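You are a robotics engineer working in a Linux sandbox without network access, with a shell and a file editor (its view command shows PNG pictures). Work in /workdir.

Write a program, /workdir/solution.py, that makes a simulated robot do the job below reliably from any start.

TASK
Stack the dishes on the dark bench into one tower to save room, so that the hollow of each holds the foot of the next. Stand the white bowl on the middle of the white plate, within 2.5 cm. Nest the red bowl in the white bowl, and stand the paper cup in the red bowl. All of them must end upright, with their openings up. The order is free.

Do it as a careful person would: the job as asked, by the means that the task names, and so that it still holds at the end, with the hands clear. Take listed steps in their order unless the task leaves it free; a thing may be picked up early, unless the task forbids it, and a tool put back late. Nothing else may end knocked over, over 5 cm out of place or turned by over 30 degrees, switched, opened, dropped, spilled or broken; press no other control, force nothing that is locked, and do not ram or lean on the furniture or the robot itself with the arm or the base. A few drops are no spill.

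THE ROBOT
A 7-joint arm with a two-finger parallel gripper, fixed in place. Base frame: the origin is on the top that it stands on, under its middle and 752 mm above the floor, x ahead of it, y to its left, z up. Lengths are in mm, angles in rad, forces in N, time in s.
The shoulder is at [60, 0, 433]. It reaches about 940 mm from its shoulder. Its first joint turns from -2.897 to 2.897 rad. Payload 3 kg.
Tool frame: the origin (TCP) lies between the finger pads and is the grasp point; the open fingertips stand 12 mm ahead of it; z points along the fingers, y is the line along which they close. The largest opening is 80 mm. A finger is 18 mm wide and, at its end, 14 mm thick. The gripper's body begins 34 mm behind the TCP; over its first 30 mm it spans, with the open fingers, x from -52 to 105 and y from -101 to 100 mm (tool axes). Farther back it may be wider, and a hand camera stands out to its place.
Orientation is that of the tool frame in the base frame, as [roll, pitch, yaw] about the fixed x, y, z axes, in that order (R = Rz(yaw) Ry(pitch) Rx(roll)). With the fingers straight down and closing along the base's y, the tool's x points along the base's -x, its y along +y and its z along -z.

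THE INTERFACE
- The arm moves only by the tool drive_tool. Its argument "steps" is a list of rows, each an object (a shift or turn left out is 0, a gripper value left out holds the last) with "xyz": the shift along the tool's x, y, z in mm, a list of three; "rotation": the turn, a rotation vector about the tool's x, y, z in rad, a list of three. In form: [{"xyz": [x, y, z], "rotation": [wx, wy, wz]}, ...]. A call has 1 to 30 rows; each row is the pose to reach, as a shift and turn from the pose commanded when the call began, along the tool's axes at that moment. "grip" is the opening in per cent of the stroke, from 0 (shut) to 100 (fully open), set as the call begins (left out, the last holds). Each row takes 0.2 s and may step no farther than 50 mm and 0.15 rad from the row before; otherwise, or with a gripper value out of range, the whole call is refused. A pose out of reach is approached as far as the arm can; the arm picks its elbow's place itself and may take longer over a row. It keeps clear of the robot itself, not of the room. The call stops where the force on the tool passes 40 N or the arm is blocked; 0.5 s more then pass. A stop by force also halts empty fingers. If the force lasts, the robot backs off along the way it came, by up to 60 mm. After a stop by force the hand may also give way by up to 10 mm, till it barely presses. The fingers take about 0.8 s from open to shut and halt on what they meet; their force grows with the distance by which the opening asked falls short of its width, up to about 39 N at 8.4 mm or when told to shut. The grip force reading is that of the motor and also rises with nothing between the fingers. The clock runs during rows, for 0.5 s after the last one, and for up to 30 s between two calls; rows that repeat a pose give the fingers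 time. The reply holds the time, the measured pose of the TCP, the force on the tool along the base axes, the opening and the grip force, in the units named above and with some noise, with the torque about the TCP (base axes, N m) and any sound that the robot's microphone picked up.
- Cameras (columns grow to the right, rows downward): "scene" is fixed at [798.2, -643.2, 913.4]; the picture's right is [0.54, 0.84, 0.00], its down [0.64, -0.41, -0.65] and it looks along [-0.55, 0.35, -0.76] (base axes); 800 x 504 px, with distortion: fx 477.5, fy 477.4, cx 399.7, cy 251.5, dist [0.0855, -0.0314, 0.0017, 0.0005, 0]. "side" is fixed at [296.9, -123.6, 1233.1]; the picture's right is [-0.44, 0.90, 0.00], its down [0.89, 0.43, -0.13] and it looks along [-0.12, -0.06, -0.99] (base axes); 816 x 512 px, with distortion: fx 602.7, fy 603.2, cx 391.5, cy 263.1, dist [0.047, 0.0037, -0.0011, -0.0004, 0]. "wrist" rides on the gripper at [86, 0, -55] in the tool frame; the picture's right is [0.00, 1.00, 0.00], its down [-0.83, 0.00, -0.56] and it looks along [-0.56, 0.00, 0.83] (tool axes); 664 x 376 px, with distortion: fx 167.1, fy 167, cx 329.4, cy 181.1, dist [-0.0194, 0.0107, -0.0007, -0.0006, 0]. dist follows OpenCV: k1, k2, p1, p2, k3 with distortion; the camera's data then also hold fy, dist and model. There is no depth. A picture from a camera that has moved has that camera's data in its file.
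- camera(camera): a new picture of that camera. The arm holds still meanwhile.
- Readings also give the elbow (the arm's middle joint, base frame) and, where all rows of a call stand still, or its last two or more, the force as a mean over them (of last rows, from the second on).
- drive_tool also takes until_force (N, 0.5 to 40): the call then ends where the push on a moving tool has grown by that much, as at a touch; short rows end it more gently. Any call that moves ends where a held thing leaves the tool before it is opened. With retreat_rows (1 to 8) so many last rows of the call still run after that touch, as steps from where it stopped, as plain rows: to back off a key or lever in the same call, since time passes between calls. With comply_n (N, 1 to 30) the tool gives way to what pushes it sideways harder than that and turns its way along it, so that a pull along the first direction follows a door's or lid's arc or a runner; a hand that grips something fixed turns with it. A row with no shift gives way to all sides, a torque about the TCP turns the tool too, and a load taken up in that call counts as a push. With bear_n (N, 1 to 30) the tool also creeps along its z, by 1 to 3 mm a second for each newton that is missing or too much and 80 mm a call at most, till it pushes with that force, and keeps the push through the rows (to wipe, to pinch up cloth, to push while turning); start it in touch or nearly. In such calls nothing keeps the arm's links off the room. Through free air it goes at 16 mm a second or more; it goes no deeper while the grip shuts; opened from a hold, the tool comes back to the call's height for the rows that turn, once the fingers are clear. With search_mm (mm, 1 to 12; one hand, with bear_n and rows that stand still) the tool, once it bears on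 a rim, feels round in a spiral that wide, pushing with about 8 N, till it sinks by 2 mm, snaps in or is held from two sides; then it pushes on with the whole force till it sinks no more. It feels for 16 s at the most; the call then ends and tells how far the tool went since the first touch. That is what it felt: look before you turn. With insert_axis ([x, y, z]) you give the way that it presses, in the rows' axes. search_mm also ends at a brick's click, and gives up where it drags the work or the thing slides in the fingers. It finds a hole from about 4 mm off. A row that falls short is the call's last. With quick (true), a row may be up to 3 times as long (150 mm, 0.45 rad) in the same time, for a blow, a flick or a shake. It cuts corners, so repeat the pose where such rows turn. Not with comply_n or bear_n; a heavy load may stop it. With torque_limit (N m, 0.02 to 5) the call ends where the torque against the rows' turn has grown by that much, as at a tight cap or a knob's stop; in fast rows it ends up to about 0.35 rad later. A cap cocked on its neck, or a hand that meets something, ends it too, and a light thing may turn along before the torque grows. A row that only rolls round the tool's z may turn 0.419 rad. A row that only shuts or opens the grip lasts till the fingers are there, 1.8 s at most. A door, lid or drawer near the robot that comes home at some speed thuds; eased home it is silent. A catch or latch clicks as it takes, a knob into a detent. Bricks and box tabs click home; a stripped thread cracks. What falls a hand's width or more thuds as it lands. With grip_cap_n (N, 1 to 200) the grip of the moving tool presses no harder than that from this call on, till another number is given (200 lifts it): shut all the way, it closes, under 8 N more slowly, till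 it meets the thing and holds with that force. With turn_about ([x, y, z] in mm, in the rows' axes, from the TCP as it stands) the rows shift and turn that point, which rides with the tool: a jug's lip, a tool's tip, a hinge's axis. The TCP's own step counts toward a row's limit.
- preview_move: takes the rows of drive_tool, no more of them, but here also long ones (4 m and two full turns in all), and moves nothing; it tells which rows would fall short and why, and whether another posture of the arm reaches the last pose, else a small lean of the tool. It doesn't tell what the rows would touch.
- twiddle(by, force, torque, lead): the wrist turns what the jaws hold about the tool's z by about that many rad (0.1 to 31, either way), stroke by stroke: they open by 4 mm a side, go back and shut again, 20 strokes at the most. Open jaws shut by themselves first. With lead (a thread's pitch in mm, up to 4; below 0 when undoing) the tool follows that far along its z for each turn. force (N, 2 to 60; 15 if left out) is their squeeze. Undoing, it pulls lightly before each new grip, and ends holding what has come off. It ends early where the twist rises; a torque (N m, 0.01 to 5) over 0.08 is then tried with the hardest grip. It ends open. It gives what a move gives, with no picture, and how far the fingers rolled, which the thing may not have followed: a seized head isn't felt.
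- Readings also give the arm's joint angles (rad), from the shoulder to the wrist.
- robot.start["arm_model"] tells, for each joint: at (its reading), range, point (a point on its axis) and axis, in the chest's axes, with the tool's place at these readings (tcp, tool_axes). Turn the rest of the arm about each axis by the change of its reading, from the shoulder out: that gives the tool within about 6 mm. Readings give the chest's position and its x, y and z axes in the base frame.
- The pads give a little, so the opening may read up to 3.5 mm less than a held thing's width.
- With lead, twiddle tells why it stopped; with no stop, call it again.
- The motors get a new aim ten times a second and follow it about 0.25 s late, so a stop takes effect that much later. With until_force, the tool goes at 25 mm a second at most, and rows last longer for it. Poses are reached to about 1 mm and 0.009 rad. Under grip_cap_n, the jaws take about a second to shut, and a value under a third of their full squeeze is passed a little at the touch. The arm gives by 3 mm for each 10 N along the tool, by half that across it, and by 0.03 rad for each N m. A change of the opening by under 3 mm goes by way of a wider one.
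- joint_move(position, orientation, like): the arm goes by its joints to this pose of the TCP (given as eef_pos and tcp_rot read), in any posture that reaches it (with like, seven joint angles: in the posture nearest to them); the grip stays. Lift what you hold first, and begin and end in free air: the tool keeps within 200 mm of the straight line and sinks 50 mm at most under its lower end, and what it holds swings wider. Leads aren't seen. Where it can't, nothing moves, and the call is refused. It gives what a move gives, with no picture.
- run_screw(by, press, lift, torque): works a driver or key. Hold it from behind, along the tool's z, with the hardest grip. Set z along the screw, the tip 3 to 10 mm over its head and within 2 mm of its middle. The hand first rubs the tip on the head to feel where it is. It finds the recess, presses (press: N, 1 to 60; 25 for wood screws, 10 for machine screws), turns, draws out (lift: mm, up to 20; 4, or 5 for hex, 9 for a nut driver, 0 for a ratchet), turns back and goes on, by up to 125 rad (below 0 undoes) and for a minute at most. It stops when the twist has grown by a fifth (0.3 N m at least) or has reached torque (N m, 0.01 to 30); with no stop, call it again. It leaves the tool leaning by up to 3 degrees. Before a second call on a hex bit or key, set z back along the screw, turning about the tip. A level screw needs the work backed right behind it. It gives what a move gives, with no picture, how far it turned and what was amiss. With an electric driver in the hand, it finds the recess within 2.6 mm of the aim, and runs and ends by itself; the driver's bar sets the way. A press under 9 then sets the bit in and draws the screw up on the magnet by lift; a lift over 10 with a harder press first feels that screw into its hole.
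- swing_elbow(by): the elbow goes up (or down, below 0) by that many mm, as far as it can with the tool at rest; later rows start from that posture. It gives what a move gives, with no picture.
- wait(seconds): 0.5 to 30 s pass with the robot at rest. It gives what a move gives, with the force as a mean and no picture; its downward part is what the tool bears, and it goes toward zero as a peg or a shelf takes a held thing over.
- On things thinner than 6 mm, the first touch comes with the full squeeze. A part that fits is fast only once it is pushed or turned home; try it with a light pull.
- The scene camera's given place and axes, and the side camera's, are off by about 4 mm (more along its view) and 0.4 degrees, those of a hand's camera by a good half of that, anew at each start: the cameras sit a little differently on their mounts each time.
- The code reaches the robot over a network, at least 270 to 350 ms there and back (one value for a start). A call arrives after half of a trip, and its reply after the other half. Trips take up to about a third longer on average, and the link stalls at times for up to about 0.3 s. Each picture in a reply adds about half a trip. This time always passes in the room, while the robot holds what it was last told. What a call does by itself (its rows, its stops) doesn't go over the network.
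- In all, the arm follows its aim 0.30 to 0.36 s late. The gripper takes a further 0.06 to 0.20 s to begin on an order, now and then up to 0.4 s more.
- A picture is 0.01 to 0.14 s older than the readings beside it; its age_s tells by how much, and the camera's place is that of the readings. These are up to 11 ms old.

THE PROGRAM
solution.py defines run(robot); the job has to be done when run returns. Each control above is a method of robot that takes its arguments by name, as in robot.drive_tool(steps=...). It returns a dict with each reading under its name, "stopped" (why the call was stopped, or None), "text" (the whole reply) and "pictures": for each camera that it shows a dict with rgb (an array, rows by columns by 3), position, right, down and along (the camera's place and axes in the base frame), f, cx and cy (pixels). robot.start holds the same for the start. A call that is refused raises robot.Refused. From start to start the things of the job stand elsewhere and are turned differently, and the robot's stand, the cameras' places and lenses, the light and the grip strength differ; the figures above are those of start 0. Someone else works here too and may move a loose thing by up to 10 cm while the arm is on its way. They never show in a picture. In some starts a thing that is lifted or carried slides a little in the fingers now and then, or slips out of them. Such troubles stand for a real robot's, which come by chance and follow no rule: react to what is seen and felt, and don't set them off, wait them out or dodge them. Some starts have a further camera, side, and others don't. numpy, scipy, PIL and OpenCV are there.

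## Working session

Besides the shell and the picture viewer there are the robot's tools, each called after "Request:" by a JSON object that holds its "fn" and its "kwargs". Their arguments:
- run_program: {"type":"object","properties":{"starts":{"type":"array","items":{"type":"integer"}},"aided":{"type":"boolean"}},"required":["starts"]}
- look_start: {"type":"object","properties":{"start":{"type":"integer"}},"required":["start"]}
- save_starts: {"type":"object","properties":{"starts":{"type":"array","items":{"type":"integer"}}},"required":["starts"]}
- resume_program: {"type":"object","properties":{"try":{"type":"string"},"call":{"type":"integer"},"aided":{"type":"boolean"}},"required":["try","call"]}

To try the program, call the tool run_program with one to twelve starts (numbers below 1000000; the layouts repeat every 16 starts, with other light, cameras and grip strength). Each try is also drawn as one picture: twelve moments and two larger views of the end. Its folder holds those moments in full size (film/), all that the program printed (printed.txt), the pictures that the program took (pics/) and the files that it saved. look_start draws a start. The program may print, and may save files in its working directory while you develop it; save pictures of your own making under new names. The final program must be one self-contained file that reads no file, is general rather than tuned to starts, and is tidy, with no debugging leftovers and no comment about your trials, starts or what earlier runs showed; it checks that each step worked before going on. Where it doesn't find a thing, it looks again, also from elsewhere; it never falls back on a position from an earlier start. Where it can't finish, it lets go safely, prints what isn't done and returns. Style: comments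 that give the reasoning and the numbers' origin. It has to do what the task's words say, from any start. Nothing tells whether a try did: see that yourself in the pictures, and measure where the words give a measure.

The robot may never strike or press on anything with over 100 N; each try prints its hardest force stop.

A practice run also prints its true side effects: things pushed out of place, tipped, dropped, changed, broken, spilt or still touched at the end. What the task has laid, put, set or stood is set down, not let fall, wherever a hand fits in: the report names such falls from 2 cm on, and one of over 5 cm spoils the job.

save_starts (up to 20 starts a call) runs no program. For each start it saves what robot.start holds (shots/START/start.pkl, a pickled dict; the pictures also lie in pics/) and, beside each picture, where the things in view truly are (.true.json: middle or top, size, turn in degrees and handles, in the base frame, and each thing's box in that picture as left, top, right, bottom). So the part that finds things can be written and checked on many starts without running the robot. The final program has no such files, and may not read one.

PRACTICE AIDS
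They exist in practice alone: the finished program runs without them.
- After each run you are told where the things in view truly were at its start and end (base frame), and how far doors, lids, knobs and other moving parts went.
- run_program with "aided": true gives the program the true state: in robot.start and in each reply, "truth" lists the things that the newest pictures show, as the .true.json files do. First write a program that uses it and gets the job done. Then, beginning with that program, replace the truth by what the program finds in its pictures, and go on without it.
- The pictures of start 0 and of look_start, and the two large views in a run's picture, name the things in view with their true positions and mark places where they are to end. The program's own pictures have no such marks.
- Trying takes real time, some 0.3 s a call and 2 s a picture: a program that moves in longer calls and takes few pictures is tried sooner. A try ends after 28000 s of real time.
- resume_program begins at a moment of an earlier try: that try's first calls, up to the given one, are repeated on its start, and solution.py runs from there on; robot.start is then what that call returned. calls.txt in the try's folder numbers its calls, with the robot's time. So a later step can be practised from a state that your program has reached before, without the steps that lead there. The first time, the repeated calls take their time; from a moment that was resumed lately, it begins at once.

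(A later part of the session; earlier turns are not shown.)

```bash
cd /workdir && cat dev/p_job.py
```

```text
# ---------------------------------------------------------------------------- planning

@dataclass(frozen=True)
class Pinch:
    radius: float   # of the TCP from the dish's axis: the middle of the wall
    depth: float    # of the TCP under the rim
    lean: float     # of the fingers toward the axis, so that the pads lie flat on the wall


# Deep enough for the whole pad to bear. The red bowl's pinch is shallower because the white
# rim is only 25 mm under its own once it is nested, and the fingertips reach 12 mm past the TCP.
PINCHES = {WHITE: Pinch(70, 18, 0.3), RED: Pinch(71, 14, 0.3), CUP: Pinch(40.5, 20, 0.13)}
# How high a dish's foot stands over the foot of the one under it in the tower.
SEATS = {WHITE: 5.0, RED: 25.0, CUP: 8.0}
SWINGS = np.arange(-1.8, 3.41, 0.2)   # the last joint's range, less a margin
# Corners of the gripper's body, its camera and its fingertips, in the tool frame.
HAND = np.array([(x, y, z) for x in (-32, 32) for y in (-101, -50, 0, 50, 101) for z in (-34, -95)]
                + [(x, y, z) for x in (-52, 70, 105) for y in (-25, 25) for z in (-34, -80)]
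                + [(0, y, 12) for y in (-40, 40)], float)


@dataclass(frozen=True)
class Obstacle:
    """An upright box with rounded corners."""
    centre: np.ndarray
    radius: float
    top: float
    half_size: tuple = (0, 0)

    @classmethod
    def round(cls, dish):
        shape, sine = dish.shape, np.sin(dish.tilt)
        return cls(dish.middle, shape.radius + sine * shape.height / 3, max(dish.rim[2], dish.foot[2]) + sine * shape.radius)

    def gap(self, points):
        """The level distance to points."""
        outside = np.maximum(abs(points[..., :2] - self.centre[:2]) - self.half_size, 0)
        return np.maximum(np.linalg.norm(outside, axis=-1) - self.radius, 0)

    def distance(self, points):
        return np.hypot(self.gap(points), np.maximum(points[..., 2] - self.top, 0))


# The parts of the robot's own stand that rise over the bench, as the fixed cameras show them.
STAND = Obstacle(np.array([-22.5, 40]), 0, 100, (172.5, 170))
PILLAR = Obstacle(COLUMN, 85, np.inf)


def pinch_poses(dish, side, swings):
    """Tool poses that pinch a dish's rim; the side tells which finger is the inner one."""
    pinch = PINCHES[dish.name]
    square = righting(dish.axis).T @ downward(bearing(dish.foot) + swings)
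    places = dish.rim - pinch.depth * dish.axis - side * pinch.radius * square[..., 1]
    return places, square @ turn([-side * pinch.lean, 0, 0])


def awkwardness(kinematics, places, axes, rise, obstacles):
    """0 for tool poses that, also when raised, the arm reaches freely with 40 mm round the hand."""
    cost = 0
    for lifted in (places, places + rise * UP):
        hand = lifted[:, None] + HAND @ np.swapaxes(axes, 1, 2)
        room = np.min([obstacle.distance(hand).min(1) for obstacle in (STAND, PILLAR, *obstacles)], axis=0)
        cost = cost + kinematics.solve(lifted, axes)[1] + 10 * np.maximum(1 - room / 40, 0) ** 2
    return cost


# ---------------------------------------------------------------------------- the job

SURE = 0.75        # a match that nothing else in the room comes up to
LIKELY = 0.5       # enough for a dish close to the wrist camera, near where it is expected
OPEN, AJAR = 60, 30   # per cent; ajar, the outer finger clears the rim of the bowl underneath
CRUISE = 210.0     # at this height the empty hand passes 50 mm over the whole tower
HEADROOM = 35.0    # under a carried dish, which may sag by 20 mm in the fingers
LOOKOUTS = (-0.9, 0.9, 0.0, -1.7, 1.7)   # bearings from which the arm hides different things
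ROUNDS = 24        # three moves would do; the rest is for setbacks


class Setback(Exception):
    """A step that didn't work out. The hand is made safe and the job is taken up again."""


class Job:
    def __init__(self, robot):
        self.arm = Arm(robot)
        self.dishes = {}          # where each dish was last seen
        self.lost = set(TOWER)    # those that have to be searched for
        self.tower = [PLATE]      # those that were seen to stand right, from the bottom up
        self.held = None          # the dish in the fingers, in the tool frame
        self.vacated = []         # places on the bench from which a dish was lifted
        self.tried = []           # (name, side, swing) of the pinches so far

    # -- keeping track

    def others(self, *names):
        return [dish for name, dish in self.dishes.items() if name not in names and name not in self.lost]

    def record(self, dish):
        if dish.name == PLATE and PLATE in self.dishes:   # the tower goes with its plate
            for name in self.tower[1:]:
                self.dishes[name] = self.dishes[name].moved(dish.foot - self.dishes[PLATE].foot)
        self.dishes[dish.name] = dish
        self.lost.discard(dish.name)

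    def seat(self, name):
        """The dish as it should stand on the one before it."""
        return Dish(name, self.dishes[TOWER[TOWER.index(name) - 1]].foot + SEATS[name] * UP)

    def seated(self, name):
        """15 mm leaves 10 mm of the task's 25 mm for the error of measuring."""
        dish, seat = self.dishes[name], self.seat(name)
        return apart(dish.foot, seat.foot) < 15 and abs(dish.foot[2] - seat.foot[2]) < 15 and dish.tilt < 0.14

    def survey(self):
        """Search the whole bench for the lost dishes, from new places while one is missing."""
        bench = level_grid(COLUMN, 1020, 8)
        bench = bench[STAND.gap(bench) > 0]
        bench = bench[abs(bearing(bench)) < 2.2]
        best = {}
        for lookout in (None, *LOOKOUTS):
            if not self.lost:
                return
            if lookout is not None:
                self.travel(COLUMN + [380 * np.cos(lookout), 380 * np.sin(lookout), 450], downward(lookout))
            views = [self.arm.view(camera) for camera in self.arm.cameras]
            for name in sorted(self.lost, key=TOWER.index):
                for view in views:
                    best[name] = best_of([best.get(name), *search(view, name, bench, UP, self.others(), False)])
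                    if best[name] and best[name].match > 0.85:
                        break
                if best[name] and best[name].match >= SURE:
                    self.record(best[name])
        for name in sorted(self.lost):   # the wrist camera checks it before anything is touched
            if not best[name] or best[name].match < 0.6:
                raise Setback(f"the {name} is nowhere to be seen")
            self.record(best[name])

    def find(self, name, view):
        """Measure a dish in the wrist camera. It may have been moved by 10 cm, so look round."""
        last, others, free = self.dishes[name], self.others(name), name != PLATE
        dish = fit(view, last, others, free)
        if dish.match < SURE:
            dish = best_of([dish, *search(view, name, level_grid(last.foot, 130, 5), last.axis, others, free, 4.0)])
        if dish.match < LIKELY:
            self.lost.add(name)
            raise Setback(f"the {name} isn't where it was")
        if free and dish.tilt < 0.055 and abs(dish.foot[2]) < 12 and all(o.gap(dish.foot) > 0 for o in self.obstacles(name)):
            # It stands on the bench, at height 0: the height measured is the camera's error.
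            self.arm.eye_error += dish.foot[2] * UP
            dish = dish.moved(-dish.foot[2] * UP)
        self.record(dish)
        return dish

    def check_tower(self, view):
        """Measure the plate and the top dish, and strike that off if it doesn't stand right."""
        self.find(PLATE, view)
        if len(self.tower) > 1:
            top = self.tower.pop()
            self.find(top, view)
            if not self.seated(top):
                raise Setback(f"the {top} doesn't stand right")
            self.tower.append(top)

    # -- the dish in the fingers

    def hold(self, dish):
        self.held = replace(dish, foot=(dish.foot - self.arm.place) @ self.arm.axes, axis=dish.axis @ self.arm.axes)
        self.dishes[dish.name] = dish

    def in_hand(self):
        """The held dish in the base frame, provided that the fingers still have it."""
        dish = replace(self.held, foot=self.arm.place + self.arm.axes @ self.held.foot, axis=self.arm.axes @ self.held.axis)
        self.dishes[dish.name] = dish
        if self.arm.opening < 0.8:   # the thinnest wall, the cup's, keeps them over 2 mm apart
            self.held = None
            self.lost.add(dish.name)
            raise Setback(f"the {dish.name} slipped out of the fingers")
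        return dish

    def measure_held(self, view):
        """A dish may slide along the fingers and pivot between the pads."""
        dish, tool, place = self.in_hand(), self.arm.axes, self.arm.place
        found = fit(view, dish, [], True)
        if found.match < SURE:
            slide, roll, pitch = (a.ravel() for a in np.meshgrid(
                np.arange(-6, 25, 3), np.linspace(-0.24, 0.24, 9), np.linspace(-0.48, 0.48, 17)))
            spins = turn(np.outer(roll, tool[:, 0]) + np.outer(pitch, tool[:, 1]))
            feet = place + spins @ (dish.foot - place) + np.outer(slide, tool[:, 2])
            found = best_of([found, *search(view, dish.name, feet, spins @ dish.axis, [], True, 3.0)])
        if found.match < LIKELY:
            raise Setback(f"the {dish.name} can't be made out in the fingers")
        self.hold(found)

    # -- moves

    def expect_free(self):
        if self.arm.stopped:
            raise Setback(f"a move ended early ({self.arm.stopped})")

    def travel(self, place, axes):
        """Move the empty hand, over all dishes and 350 mm wide of the robot's column."""
        path = route(self.arm.place, place, 350)
        path[:, 2] = np.maximum(path[:, 2], CRUISE)
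        self.arm.sweep(path, self.arm.turning(path, axes), place, 42, grip=OPEN)
        self.expect_free()
        self.arm.raise_elbow()

    def obstacles(self, *names):
        return [Obstacle.round(dish) for dish in self.others(*names)]

    def placing_cost(self, places, axes, goal):
        # The tower's own dishes are left out: the pinch's depth already allows for them.
        beside = [obstacle for obstacle in self.obstacles(goal.name) if apart(obstacle.centre, goal.foot) > 30]
        return awkwardness(self.arm.kinematics, places, axes, 80, beside)

    def choose_pinch(self, dish, goal):
        """The side and swing that leave most room at both ends, with little turning."""
        beside = [obstacle for obstacle in self.obstacles(dish.name) if apart(obstacle.centre, dish.foot) > 30]
        choices = []
        for side in (1, -1):
            cost = awkwardness(self.arm.kinematics, *pinch_poses(dish, side, SWINGS), 60, beside)
            onward = self.placing_cost(*pinch_poses(goal, side, SWINGS), goal)
            cost += (onward + 0.3 * abs(SWINGS[:, None] - SWINGS)).min(1)
            cost += 0.1 * abs(SWINGS - swing_and_lean(self.arm.place, self.arm.axes)[0])
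            for swing in (swing for *which, swing in self.tried if which == [dish.name, side]):
                cost += 0.5 * np.exp(-((SWINGS - swing) / 0.6) ** 2)   # a new try gets a new view
            choices.append((cost.min(), side, SWINGS[cost.argmin()]))
        return min(choices)[1:]

    def approach(self, name, goal):
        """Bring the open fingers over a dish's rim; returns the tool pose of the pinch."""
        for _ in range(4):
            dish = self.dishes[name]
            side, swing = self.choose_pinch(dish, goal)
            place, axes = pinch_poses(dish, side, swing)
            self.travel(place - 110 * axes[:, 2], axes)
            # From 110 mm the camera sees wherever the dish may have been moved to. The last
            # look is from 50 mm, with the fingertips still 18 mm over the rim.
            if apart(self.find(name, self.arm.view("wrist")).rim, dish.rim) > 30:
                continue
            dish = self.dishes[name]
            place, axes = pinch_poses(dish.steadied(), side, swing)
            self.arm.line(place - 50 * axes[:, 2], axes)
            self.expect_free()
            if apart(self.find(name, self.arm.view("wrist")).rim, dish.rim) < 10:
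                self.tried.append((name, side, swing))
                return pinch_poses(self.dishes[name].steadied(), side, swing)
        raise Setback(f"the {name} doesn't keep still")

    def pick(self, name, goal):
        place, axes = self.approach(name, goal)
        self.arm.line(place, axes, step=10, until_force=5)
        if np.linalg.norm(self.arm.place - place) > 8:
            raise Setback(f"a finger met something at the {name}")
        self.arm.grip(0)
        if not 0.8 < self.arm.opening < 16:   # a bowl's curved wall keeps the pads 12 mm apart
            raise Setback(f"the fingers missed the wall of the {name}")
        dish = self.dishes[name].steadied()
        if dish.foot[2] < 10:
            self.vacated.append(dish.foot * [1, 1, 0])
        self.hold(dish)

    def carry(self, goal):
        """Bring the held dish upright over its goal, and no higher than need be: it might slip."""
        dish, arm = self.in_hand(), self.arm
        level = righting(dish.steadied().axis) @ arm.axes
        swing = swing_and_lean(dish.foot, arm.axes)[0]
        axes = turn(np.outer(SWINGS - swing_and_lean(goal.foot, level)[0], UP)) @ level
        cost = self.placing_cost(goal.foot - axes @ self.held.foot, axes, goal) + 0.3 * abs(SWINGS - swing)
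        path = route(dish.foot, goal.foot, 260)
        tools = arm.turning(path, axes[cost.argmin()])
        wall = (dish.surface(np.linspace(0, dish.shape.height, 4))[0].reshape(-1, 3) - arm.place) @ arm.axes
        load = np.vstack([wall, HAND]) @ np.swapaxes(tools, 1, 2)
        places = (path - tools @ self.held.foot) * [1, 1, 0]
        heights = (15 + HEADROOM - load[..., 2]).max(1)
        for obstacle in (STAND, *self.obstacles(dish.name)):   # on a 45 degree ramp that ends 30 mm short
            ramp = np.maximum(obstacle.gap(places[:, None] + load) - 30, 0)
            heights = np.maximum(heights, (obstacle.top + HEADROOM - ramp - load[..., 2]).max(1))
        places[:, 2] = heights
        arm.sweep(places, tools, places[-1], 35)
        self.in_hand()
        self.expect_free()

    def lower(self, goal):
        """Line the held dish up with its goal and let it down till it touches; is it there?"""
        dish, arm = self.in_hand(), self.arm
        axes = righting(dish.steadied().axis) @ arm.axes
        place = goal.foot - axes @ self.held.foot
        arm.line(place + (dish.foot[2] - goal.foot[2]) * UP, axes)
        # A bowl weighs 3 N, so that is the change when it is borne; 2 N is over the noise.
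        arm.line(place - 15 * UP, axes, step=5, until_force=2 if dish.name == CUP else 3)
        return self.in_hand().foot[2] < goal.foot[2] + 12

    def release(self):
        self.held = None
        self.arm.grip(AJAR)
        self.withdraw()

    def withdraw(self):
        """Draw the fingers off a rim the way that they point, then rise."""
        self.arm.line(self.arm.place - 45 * self.arm.axes[:, 2], step=15)
        self.arm.line(self.arm.place + 50 * UP, grip=OPEN)

    def stack(self, name):
        self.pick(name, self.seat(name))
        for _ in range(4):
            self.carry(self.seat(name))
            view = self.arm.view("wrist")
            self.measure_held(view)
            self.check_tower(view)
            if apart(self.in_hand().foot, self.seat(name).foot) < 35 and self.lower(self.seat(name)):
                self.release()
                self.tower.append(name)
                self.check_tower(self.arm.view("wrist"))
                return
        raise Setback(f"the {name} doesn't go down into its place")

    def let_go(self):
        """Leave nothing in the fingers: a held dish is stood on a free place of the bench."""
        if self.held:
            name = self.held.name
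            spot = max(self.vacated, key=lambda spot: min(o.gap(spot) for o in (STAND, *self.obstacles(name))))
            with suppress(Setback, self.arm.robot.Refused):
                self.carry(Dish(name, spot))
                self.lower(Dish(name, spot))
        if self.held:   # wherever the hand got to, the dish is let go only where it is borne
            self.arm.line(self.arm.place - (self.dishes[self.held.name].foot[2] + 15) * UP, step=5, until_force=2)
        if self.arm.opening < 16:
            self.release()
        elif self.arm.place[2] < CRUISE - 50:
            self.withdraw()

    def build(self):
        """Returns whether the tower was seen complete with the hand clear of it."""
        for _ in range(ROUNDS):
            try:
                self.survey()
                if len(self.tower) < len(TOWER):
                    self.stack(TOWER[len(self.tower)])
                    continue
                self.arm.line(self.arm.place + 50 * UP)
                self.check_tower(self.arm.view("wrist"))
                return True
            except (Setback, self.arm.robot.Refused) as setback:
                print(f"Setback: {setback}.")
                self.let_go()
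        return False


def run(robot):
    job = Job(robot)
    if job.build():
        print("Done: plate, white bowl, red bowl and paper cup stand in one tower.")
    else:
        print("Not done: not stacked or not confirmed:", ", ".join(TOWER[min(len(job.tower), 3):]))
```

```bash
cd /workdir && cat dev/p_dev.py dev/lib.py dev/summ.py dev/ls.py; ls runs
```

```text
# ======================= dev logging (not part of the final program)
import pickle as _pk, builtins as _b
_L=open('log.txt','w'); _PICS=[]; _T={}
_TN={'white bowl':'basting bowl','red bowl':'dip bowl','paper cup':'paper cup','plate':'serving plate'}
def _log(*a): _b.print(*a,file=_L,flush=True)
def print(*a): _log('PRINT',*a); _b.print(*a)
def _d(d):
    if d is None: return 'None'
    t=_T.get(_TN[d.name]); e='' if t is None else ' err %s tt %s'%((d.middle-t['centre']).round(1).tolist(),t['tilt'])
    return '%s foot %s tilt %.1f m %.2f%s'%(d.name,d.foot.round(1).tolist(),np.degrees(d.tilt),d.match,e)
import sys as _s
_note=Arm.note
def note(self,r):
    _note(self,r); self.n=getattr(self,'n',-1)+1
    f=_s._getframe(1); st=[]
    while f and len(st)<6 and f.f_code.co_name not in('build','run'): st.append(f.f_code.co_name); f=f.f_back
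    _log(self.n,'.'.join(x for x in st[::-1] if x not in('follow','line','sweep','stack')),r['clock'],r['eef_pos'],'F',r.get('mean force',r['wrist_force']),'T',r['wrist_torque'],'w',r['width'],r['grasp_force'],np.round(self.joints,2).tolist(),(r['stopped'] or '')[:70],[x for x in r['text'].split('\n') if 'sound' in x or 'hear' in x or 'short' in x] or '')
Arm.note=note
class _R:
    def __init__(s,r):
        s.r=r; s.Refused=r.Refused; s.start=dict(r.start); s.drive_tool=r.drive_tool; s.joint_move=r.joint_move; s.wait=r.wait
        for o in r.start.get('truth') or []: _T[o['name']]=o
    def camera(s,camera):
        r=s.r.camera(camera=camera); a=s.job.arm; a.n+=1
        for o in r.get('truth') or []: _T[o['name']]=o
        _PICS.append(dict(n=a.n,tag='%d %s'%(a.n,_s._getframe(2).f_code.co_name),cam=camera,pic=r['pictures'][camera],truth=dict(_T),p=a.place,R=a.axes,q=a.joints,width=a.opening,dishes={k:(d.foot,d.axis) for k,d in s.job.dishes.items()},tower=list(s.job.tower),lost=set(s.job.lost),held=s.job.held and (s.job.held.name,s.job.held.foot,s.job.held.axis)))
        _log(a.n,'PIC',camera); return r
_rec=Job.record
def record(self,d): _log('   SEE',_d(d)); _rec(self,d)
Job.record=record
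_hold=Job.hold
def hold(self,d): _log('   HOLD',_d(d), '' if self.held is None else 'shift %s'%((d.foot-self.arm.place)@self.arm.axes-self.held.foot).round(1)); _hold(self,d)
Job.hold=hold
_low=Job.lower
def lower(self,g): r=_low(self,g); _log('   TOUCH dz %.1f'%(self.dishes[g.name].foot[2]-g.foot[2]),r); return r
Job.lower=lower
_best=best_of
def best_of(ds):
    ds=list(ds); r=_best(ds); _log('   best',_d(r),[round(float(d.match),2) for d in ds if d]); return r
_run=run; _init=Job.__init__
def init(self,r): r.job=self; _init(self,r)
Job.__init__=init
def run(robot):
    try: _run(_R(robot))
    finally: _pk.dump(_PICS,open('log.pkl','wb'))
import glob,pickle,sys,re
exec(''.join(open('/workdir/dev/'+f).read() for f in('p_head.py','p_vis.py','p_kin.py','p_job.py')))
import common
from logsheet import sheet
TN={'white bowl':'basting bowl','red bowl':'dip bowl','paper cup':'paper cup','plate':'serving plate'}
KIN=Kinematics(common.load(0))
def log(run): return {e['n']:e for e in pickle.load(open(f'/workdir/runs/{run}/log.pkl','rb'))}
def view_of(e):
    w=e['cam']=='wrist'; return View(e['pic'],KIN.balls(e.get('q'),e['p'],e['R'],e['width'],w),w)
def true(e,n): return Dish(n,np.array(e['truth'][TN[n]]['centre'])-UP*SHAPES[n].height/2)
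def draw(e,dishes,others=(),zoom=2,crop=None):
    v=view_of(e); im=cv2.resize(e['pic']['rgb'][:,:,::-1],None,fx=zoom,fy=zoom,interpolation=cv2.INTER_CUBIC)
    for d,col in zip(dishes,((0,200,0),(0,0,255),(255,0,0),(0,200,255))):
        if d is None: continue
        P,N,K,S=d.outline(v.eye,72); u,w,seen=v.project(P); ok=S&seen&v.clear(P,[o for o in others if o.name!=d.name])
        for a,b in zip(u[ok],w[ok]): cv2.circle(im,(int((a+.5)*zoom),int((b+.5)*zoom)),1,col,-1)
    if crop is not None:
        u,w,_=v.project(crop[None]); h,wd=im.shape[:2]; x=int(np.clip(u[0]*zoom-332,0,wd-664)); y=int(np.clip(w[0]*zoom-188,0,h-376)); im=im[y:y+376,x:x+664]
    return np.ascontiguousarray(im)
import sys,re,glob
for d in sorted(sum([glob.glob(a) for a in sys.argv[1:]],[])):
    out=[]
    for l in open(d+'/log.txt'):
        if l.startswith('PRINT'): out.append('!'+l[6:70].strip()) if 'Done' not in l else 0
        elif 'TOUCH' in l: out.append('dz'+l.split()[2])
        elif 'HOLD' in l and 'shift' in l:
            m=re.search(r'tilt (\S+) m (\S+).*shift \[(.*)\]',l); sh=[float(x) for x in m[3].split()]
            out.append('h%s'%m[2]+(' SLID %s t%s'%(sh,m[1]) if max(map(abs,sh))>6 else ''))
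        elif 'SEE' in l:
            m=re.search(r'SEE (.*) foot.*tilt (\S+) m (\S+)(?: err \[(.*)\] tt (\S+))?',l)
            e=[abs(float(x)) for x in m[4].split(',')] if m[4] else [0]
            if float(m[3])<0.65 or max(e)>10 or float(m[2])>5: out.append('[%s m%s t%s e%.0f]'%(m[1],m[3],m[2],max(e)))
        elif re.match(r'\d+ (pick.grip|carry)',l): out.append(('| w' if 'grip' in l else '')+re.search(r' w (\S+)',l)[1])
    print(d.split('/')[-1],' '.join(out))
import sys,pickle; sys.path.insert(0,'/workdir/dev')
from logsheet import sheet
L=pickle.load(open(sys.argv[1]+'/log.pkl','rb')); ns=[int(x) for x in sys.argv[2].split(',')]
sheet([(e['pic']['rgb'][:,:,::-1],e['tag']) for e in L if e['n'] in ns],'/workdir/dev/s.png',cols=int(sys.argv[3]) if len(sys.argv)>3 else 3,sc=0.9)
003_start6
004_start10
004_start6
004_start8
005_start0
005_start1
005_start2
005_start3
005_start4
005_start5
005_start6
005_start7
006_start1
007_start0
007_start11
007_start12
007_start13
007_start14
007_start15
007_start18
007_start24
007_start26
007_start4
007_start6
007_start9
008_start32
008_start33
008_start34
008_start42
009_start35
009_start36
009_start37
009_start38
009_start39
009_start40
009_start41
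009_start43
009_start44
009_start45
009_start46
009_start47
010_start1
010_start9
011_start36
011_start39
011_start44
011_start45
011_start47
011_start48
011_start50
011_start56
011_start57
011_start58
011_start62
011_start64
012_start39
012_start44
012_start45
012_start47
012_start48
012_start56
012_start58
012_start64
013_start39
013_start44
013_start45
013_start47
013_start48
013_start56
013_start58
013_start64
```

View /workdir/start0/pics/000_scene.png

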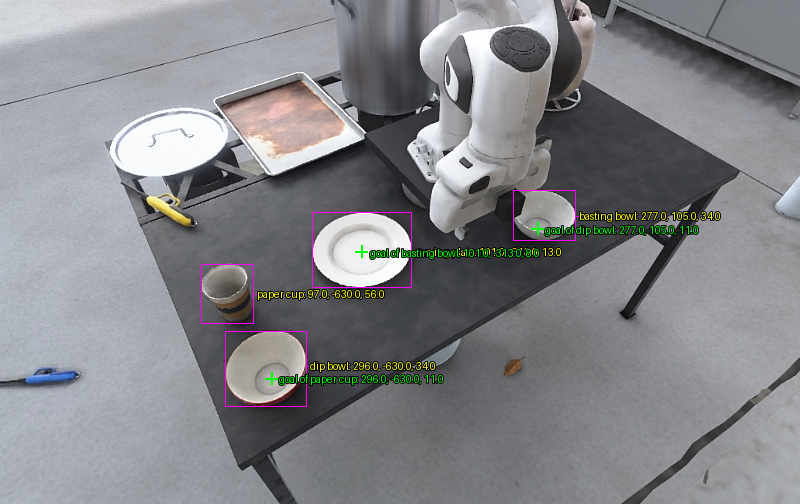

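```bash
cd /workdir && cat dev/x_hold3.py dev/t2.py dev/common.py; ls runs/009_start45; cat runs/009_start45/printed.txt; python dev/summ.py 'runs/009_*'
```

```text
def _run(robot):
    job=Job(robot); a=job.arm; name=CUP
    def truth():
        a.view('wrist'); t=_T[_TN[name]]; return np.array(t['centre']),t['tilt']
    for c in a.cameras: a.view(c)
    for n in TOWER: job.record(Dish(n,np.array(_T[_TN[n]]['centre'])*[1,1,0]))
    out=[]; home=job.dishes[name]
    side,swing=job.choose_pinch(home,home)
    p,R=pinch_poses(home,side,swing); job.travel(p-110*R[:,2],R)
    for i in range(12):
            depth,lean=((20,0.13),(27,0.13))[(i+int(abs(a.robot.start['eef_pos'][0])))%2]; rad=float(SHAPES[name].radius_at(112-depth))-1
            PINCHES[name]=Pinch(rad,depth,lean)
            c,t=truth()
            if c[2]<0 or t>15: out.append('gone'); break
            for k in range(3):
                d=Dish(name,c-56*UP); p,R=pinch_poses(d,side,swing); a.line(p-60*R[:,2],R,grip=60)
                if i: break
                c0=c; c,t=truth()
                if np.linalg.norm(c0-c)<4: break
            a.line(p,R,step=10,until_force=5); a.grip(0); w0=a.opening; a.force=a.robot.r.wait(seconds=0.5)['grasp_force'] if i==0 else a.force; rel=c-a.place
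            if w0<1: out.append('miss'); a.grip(60); a.line(a.place+55*UP); continue
            th=np.linspace(0,4*np.pi,22); P=np.vstack([p+UP*15,p+UP*35,p+UP*50+25*np.c_[np.sin(th),0*th,1-np.cos(th)]*[1,0,0.5]])
            a.follow(P,np.tile(R,(len(P),1,1))); st=a.stopped; w1=a.opening; c1,t1=truth()
            sh=c1-a.place-rel
            if w1<1: out.append('d%d DROP %s moved %.0f t%d'%(depth,st and st[11:17],apart(c1,c),t1))
            elif np.linalg.norm(sh)>4 or t1>3: out.append('d%d %s t%d w%.1f'%(depth,sh.astype(int).tolist(),t1,w1))
            else: out.append('%d:%.1f'%(depth,w1))
            if w1>=1:
                a.line(a.place+(home.foot-c1)*[1,1,0]) if apart(home.foot,c1)<30 else 0
                a.line(a.place-65*UP,step=5,until_force=3)
            a.grip(30); a.line(a.place-60*a.axes[:,2])
    print('%.0fN '%a.force+'; '.join(out))
from lib import *
from collections import defaultdict
rng=np.random.default_rng(0)
def one(run):
    res=[]; L=log(run); dz=0
    for n,e in L.items():
        if e['cam']!='wrist' or any(TN[k] not in e['truth'] for k in TOWER): continue
        T={k:true(e,k) for k in TOWER}
        held=e['held'] and e['held'][0]
        top=[k for k in TOWER[1:] if k!=held and apart(T[k].foot,T[PLATE].foot)<60 and 0<T[k].foot[2]<45]
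        if not top or e['tag'].split()[1] not in('stack','build','approach') or apart(e['p'],T[PLATE].foot)>200: continue
        k=top[-1]
        if e['truth'][TN[k]]['tilt']>2: continue
        v=view_of(e); pl=fit(v,T[PLATE],[T[o] for o in TOWER[1:]],False); sh=pl.foot-T[PLATE].foot
        T={o:d.moved(sh) for o,d in T.items()}; others=[T[o] for o in TOWER if o!=k]
        a=fit(v,T[k].moved(rng.normal(0,3,3)*[1,1,0]),others,False); b=fit(v,a,others,True)
        S=search(v,k,level_grid(T[k].foot,130,5),UP,others,False,4.0)
        good=max([d.match for d in S if apart(d.foot,T[k].foot)<8]+[0]); bad=max([d.match for d in S if apart(d.foot,T[k].foot)>=8]+[0])
        res.append((k,bool(held),run,n,pl.match,a.match,apart(a.foot,T[k].foot),b.match-a.match,np.degrees(b.tilt),np.linalg.norm(b.foot-T[k].foot),good,bad))
    return res
if __name__=='__main__':
    from multiprocessing import Pool
    cv2.setNumThreads(1)
    with Pool(2) as p: R=sum(p.map(one,[d.split('/')[-1] for a in sys.argv[1:] for d in sorted(glob.glob('/workdir/runs/'+a))]),[])
    for key in sorted({r[:2] for r in R}):
        A=np.array([r[4:] for r in R if r[:2]==key]); print(key,len(A))
        for j,nm in enumerate('plate level err gain tilt errfree good bad'.split()): print('   ',nm,np.percentile(A[:,j],[0,10,50,90,100]).round(2),end='')
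        print()
    print([(r[2],r[3],round(r[5],2)) for r in R if r[5]<0.55])
import pickle,json,glob,numpy as np,cv2
def load(i): return pickle.load(open(f'/workdir/shots/{i}/start.pkl','rb'))
def truth(i):
    seen={}
    for f in glob.glob(f'/workdir/shots/{i}/pics/*.true.json'):
        for o in json.load(open(f))['things']: seen[o['name']]=o
    return seen
def project(p,P):
    P=np.asarray(P,float)-np.asarray(p['position'])
    z=P@np.asarray(p['along']); x=P@np.asarray(p['right'])/z; y=P@np.asarray(p['down'])/z
    k1,k2,p1,p2,k3=p['dist']; r2=x*x+y*y; g=1+k1*r2+k2*r2*r2+k3*r2**3
    return np.stack([p['cx']+p['f']*(x*g+2*p1*x*y+p2*(r2+2*x*x)),p['cy']+p['fy']*(y*g+p1*(r2+2*y*y)+2*p2*x*y)],-1)
calls.txt
film
film.png
log.pkl
log.txt
pics
printed.txt
solution.py
Setback: the red bowl slipped out of the fingers.
Setback: the red bowl slipped out of the fingers.
Setback: the red bowl is nowhere to be seen.
Setback: the red bowl is nowhere to be seen.
Setback: the red bowl is nowhere to be seen.
Setback: the red bowl is nowhere to be seen.
Setback: the red bowl is nowhere to be seen.
Setback: the red bowl is nowhere to be seen.
Setback: the red bowl is nowhere to be seen.
Setback: the red bowl is nowhere to be seen.
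Setback: the red bowl is nowhere to be seen.
Setback: the red bowl is nowhere to be seen.
Setback: the red bowl is nowhere to be seen.
Setback: the red bowl is nowhere to be seen.
Setback: the red bowl is nowhere to be seen.
Setback: the red bowl is nowhere to be seen.
Setback: the red bowl is nowhere to be seen.
Setback: the red bowl is nowhere to be seen.
Setback: the red bowl is nowhere to be seen.
Setback: the red bowl is nowhere to be seen.
Setback: the red bowl is nowhere to be seen.
Setback: the red bowl is nowhere to be seen.
Setback: the red bowl is nowhere to be seen.
Not done: not stacked or not confirmed: red bowl, paper cup
009_start35 | w10.9 10.9 h0.72 dz0.5 | w11.8 11.7 h0.89 dz8.2 | w4.5 4.5 h0.73 dz-0.9
009_start36 | w10.9 12.0 h0.83 SLID [5.5, 20.9, 6.9] t17.1 dz0.4 | w10.5 9.8 h0.78 dz7.4 | w3.6 3.1 h0.76 dz-1.8
009_start37 [white bowl m0.94 t0.0 e14] | w11.4 11.4 h0.79 dz2.7 | w9.9 9.9 h0.77 [white bowl m0.61 t6.9 e46] !Setback: the white bowl doesn't stand right. dz-0.6 | w9.8 9.8 h0.79 dz-0.1 | w9.7 9.7 h0.85 dz7.7 | w3.9 3.5 h0.65 dz-1.6
009_start38 | w11.2 10.9 h0.75 dz0.9 | w11.5 10.6 h0.90 dz2.7 | w4.3 4.3 h0.78 dz-3.2 [paper cup m0.82 t6.5 e6]
009_start39 | w10.1 11.1 h0.77 SLID [11.3, -6.3, 5.1] t7.9 dz-0.4 | w10.3 10.3 h0.89 [white bowl m0.79 t1.9 e42] !Setback: the white bowl doesn't stand right. dz0.7 [white bowl m0.59 t2.2 e53] [white bowl m0.55 t8.2 e67] !Setback: the white bowl isn't where it was. | w9.8 9.8 h0.53 dz1.4 | w11.5 4.0 h0.83 SLID [1.7, 6.0, 8.6] t3.0 [white bowl m0.79 t1.9 e39] !Setback: the white bowl doesn't stand right. dz1.1 [white bowl m0.61 t1.9 e60] [white bowl m0.61 t10.8 e59] | w0.0 !Setback: the fingers missed the wall of the white bowl. [white bowl m0.61 t7.8 e12] | w11.2 11.2 h0.73 [plate m0.62 t0.0 e2] dz-0.8 |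 w11.3 11.3 h0.86 dz6.4 | w4.2 0.1 !Setback: the paper cup slipped out of the fingers. | w3.0 2.9 h0.80 dz0.2 [paper cup m0.80 t6.5 e4]
009_start40 [plate m0.87 t0.0 e12] [red bowl m0.87 t0.0 e11] | w10.1 10.1 h0.75 dz0.2 | w11.6 11.6 h0.82 dz7.6 | w3.1 3.1 h0.85 dz0.2
009_start41 | w11.1 11.1 h0.73 dz2.0 | w10.9 11.0 h0.77 dz11.6 | w2.9 2.9 h0.80 dz-3.1 [paper cup m0.78 t5.5 e2]
009_start43 | w11.2 11.2 h0.85 dz0.7 | w9.9 9.6 h0.82 [white bowl m0.81 t2.0 e44] !Setback: the white bowl doesn't stand right. dz1.7 [white bowl m0.53 t6.7 e12] | w11.4 11.4 h0.77 dz1.0 | w9.7 9.8 h0.85 dz8.5 | w3.2 3.2 h0.82 dz-1.6
009_start44 [white bowl m0.97 t0.0 e10] | w11.4 11.4 h0.74 dz0.2 | w10.4 3.1 h0.79 dz8.8 | w2.9 2.9 h0.78 dz-2.3
009_start45 | w9.9 9.9 h0.83 dz0.1 | w9.6 0.1 !Setback: the red bowl slipped out of the fingers. | w11.2 0.1 !Setback: the red bowl slipped out of the fingers. !Setback: the red bowl is nowhere to be seen. !Setback: the red bowl is nowhere to be seen. !Setback: the red bowl is nowhere to be seen. !Setback: the red bowl is nowhere to be seen. !Setback: the red bowl is nowhere to be seen. !Setback: the red bowl is nowhere to be seen. !Setback: the red bowl is nowhere to be seen. !Setback: the red bowl is nowhere to be seen. !Setback: the red bowl is nowhere to be seen. !Setback: the red bowl is nowhere to be seen. !Setback: the red bowl is nowhere to be seen. !Setback: the red bowl is nowhere to be seen. !Setback: the red bowl is nowhere to be seen. !Setback: the red bowl is nowhere to be seen. !Setback: the red bowl is nowhere to be seen. !Setback: the red bowl is nowhere to be seen. !Setback: the red bowl is nowhere to be seen. !Setback: the red bowl is nowhere to be seen. !Setback: the red bowl is nowhere to be seen. !Setback: the red bowl is nowhere to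 be seen. !Setback: the red bowl is nowhere to be seen. !Not done: not stacked or not confirmed: red bowl, paper cup
009_start46 | w11.5 11.4 h0.75 dz0.2 | w11.3 11.1 h0.77 dz10.8 | w4.1 4.1 h0.85 dz-1.2
009_start47 | w11.6 11.5 h0.82 dz-0.3 | w10.0 0.2 !Setback: the red bowl slipped out of the fingers. [red bowl m0.84 t0.0 e27] [red bowl m0.52 t12.4 e36] !Setback: the red bowl isn't where it was. [red bowl m0.86 t0.0 e27] [red bowl m0.53 t12.6 e36] !Setback: the red bowl isn't where it was. [red bowl m0.86 t0.0 e27] [red bowl m0.53 t12.7 e36] !Setback: the red bowl isn't where it was. [red bowl m0.86 t0.0 e27] | w12.2 0.2 !Setback: the red bowl slipped out of the fingers. [red bowl m0.91 t0.0 e26] | w11.2 11.4 h0.89 [white bowl m0.78 t1.7 e100] !Setback: the white bowl doesn't stand right. dz2.2 [white bowl m0.62 t6.4 e19] [white bowl m0.84 t0.8 e33] [white bowl m0.81 t0.8 e43] [white bowl m0.52 t8.9 e45] | w0.1 !Setback: the fingers missed the wall of the white bowl. [white bowl m0.61 t6.7 e38] [white bowl m0.72 t2.6 e49] [white bowl m0.69 t6.9 e70] !Setback: the white bowl isn't where it was. | w11.3 11.2 h0.84 dz3.0 | w9.9 9.9 h0.83 [white bowl m0.80 t1.8 e45] !Setback: the white bowl doesn't stand right. dz-0.7 [white bowl m0.61 t2.3 e70] [white bowl m0.64 t10.9 e69] | w0.0 !Setback: the fingers missed the wall of the white bowl. [white bowl m0.62 t8.0 e47] [white bowl m0.58 t11.0 e64] !Setback: the white bowl isn't where it was. | w11.4 11.3 h0.80 dz0.1 | w10.7 3.2 h0.87 SLID [0.1, -2.7, 7.9] t3.5 dz8.3 | w3.2 3.2 h0.84 dz-1.1 [paper cup m0.78 t6.1 e4]
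```

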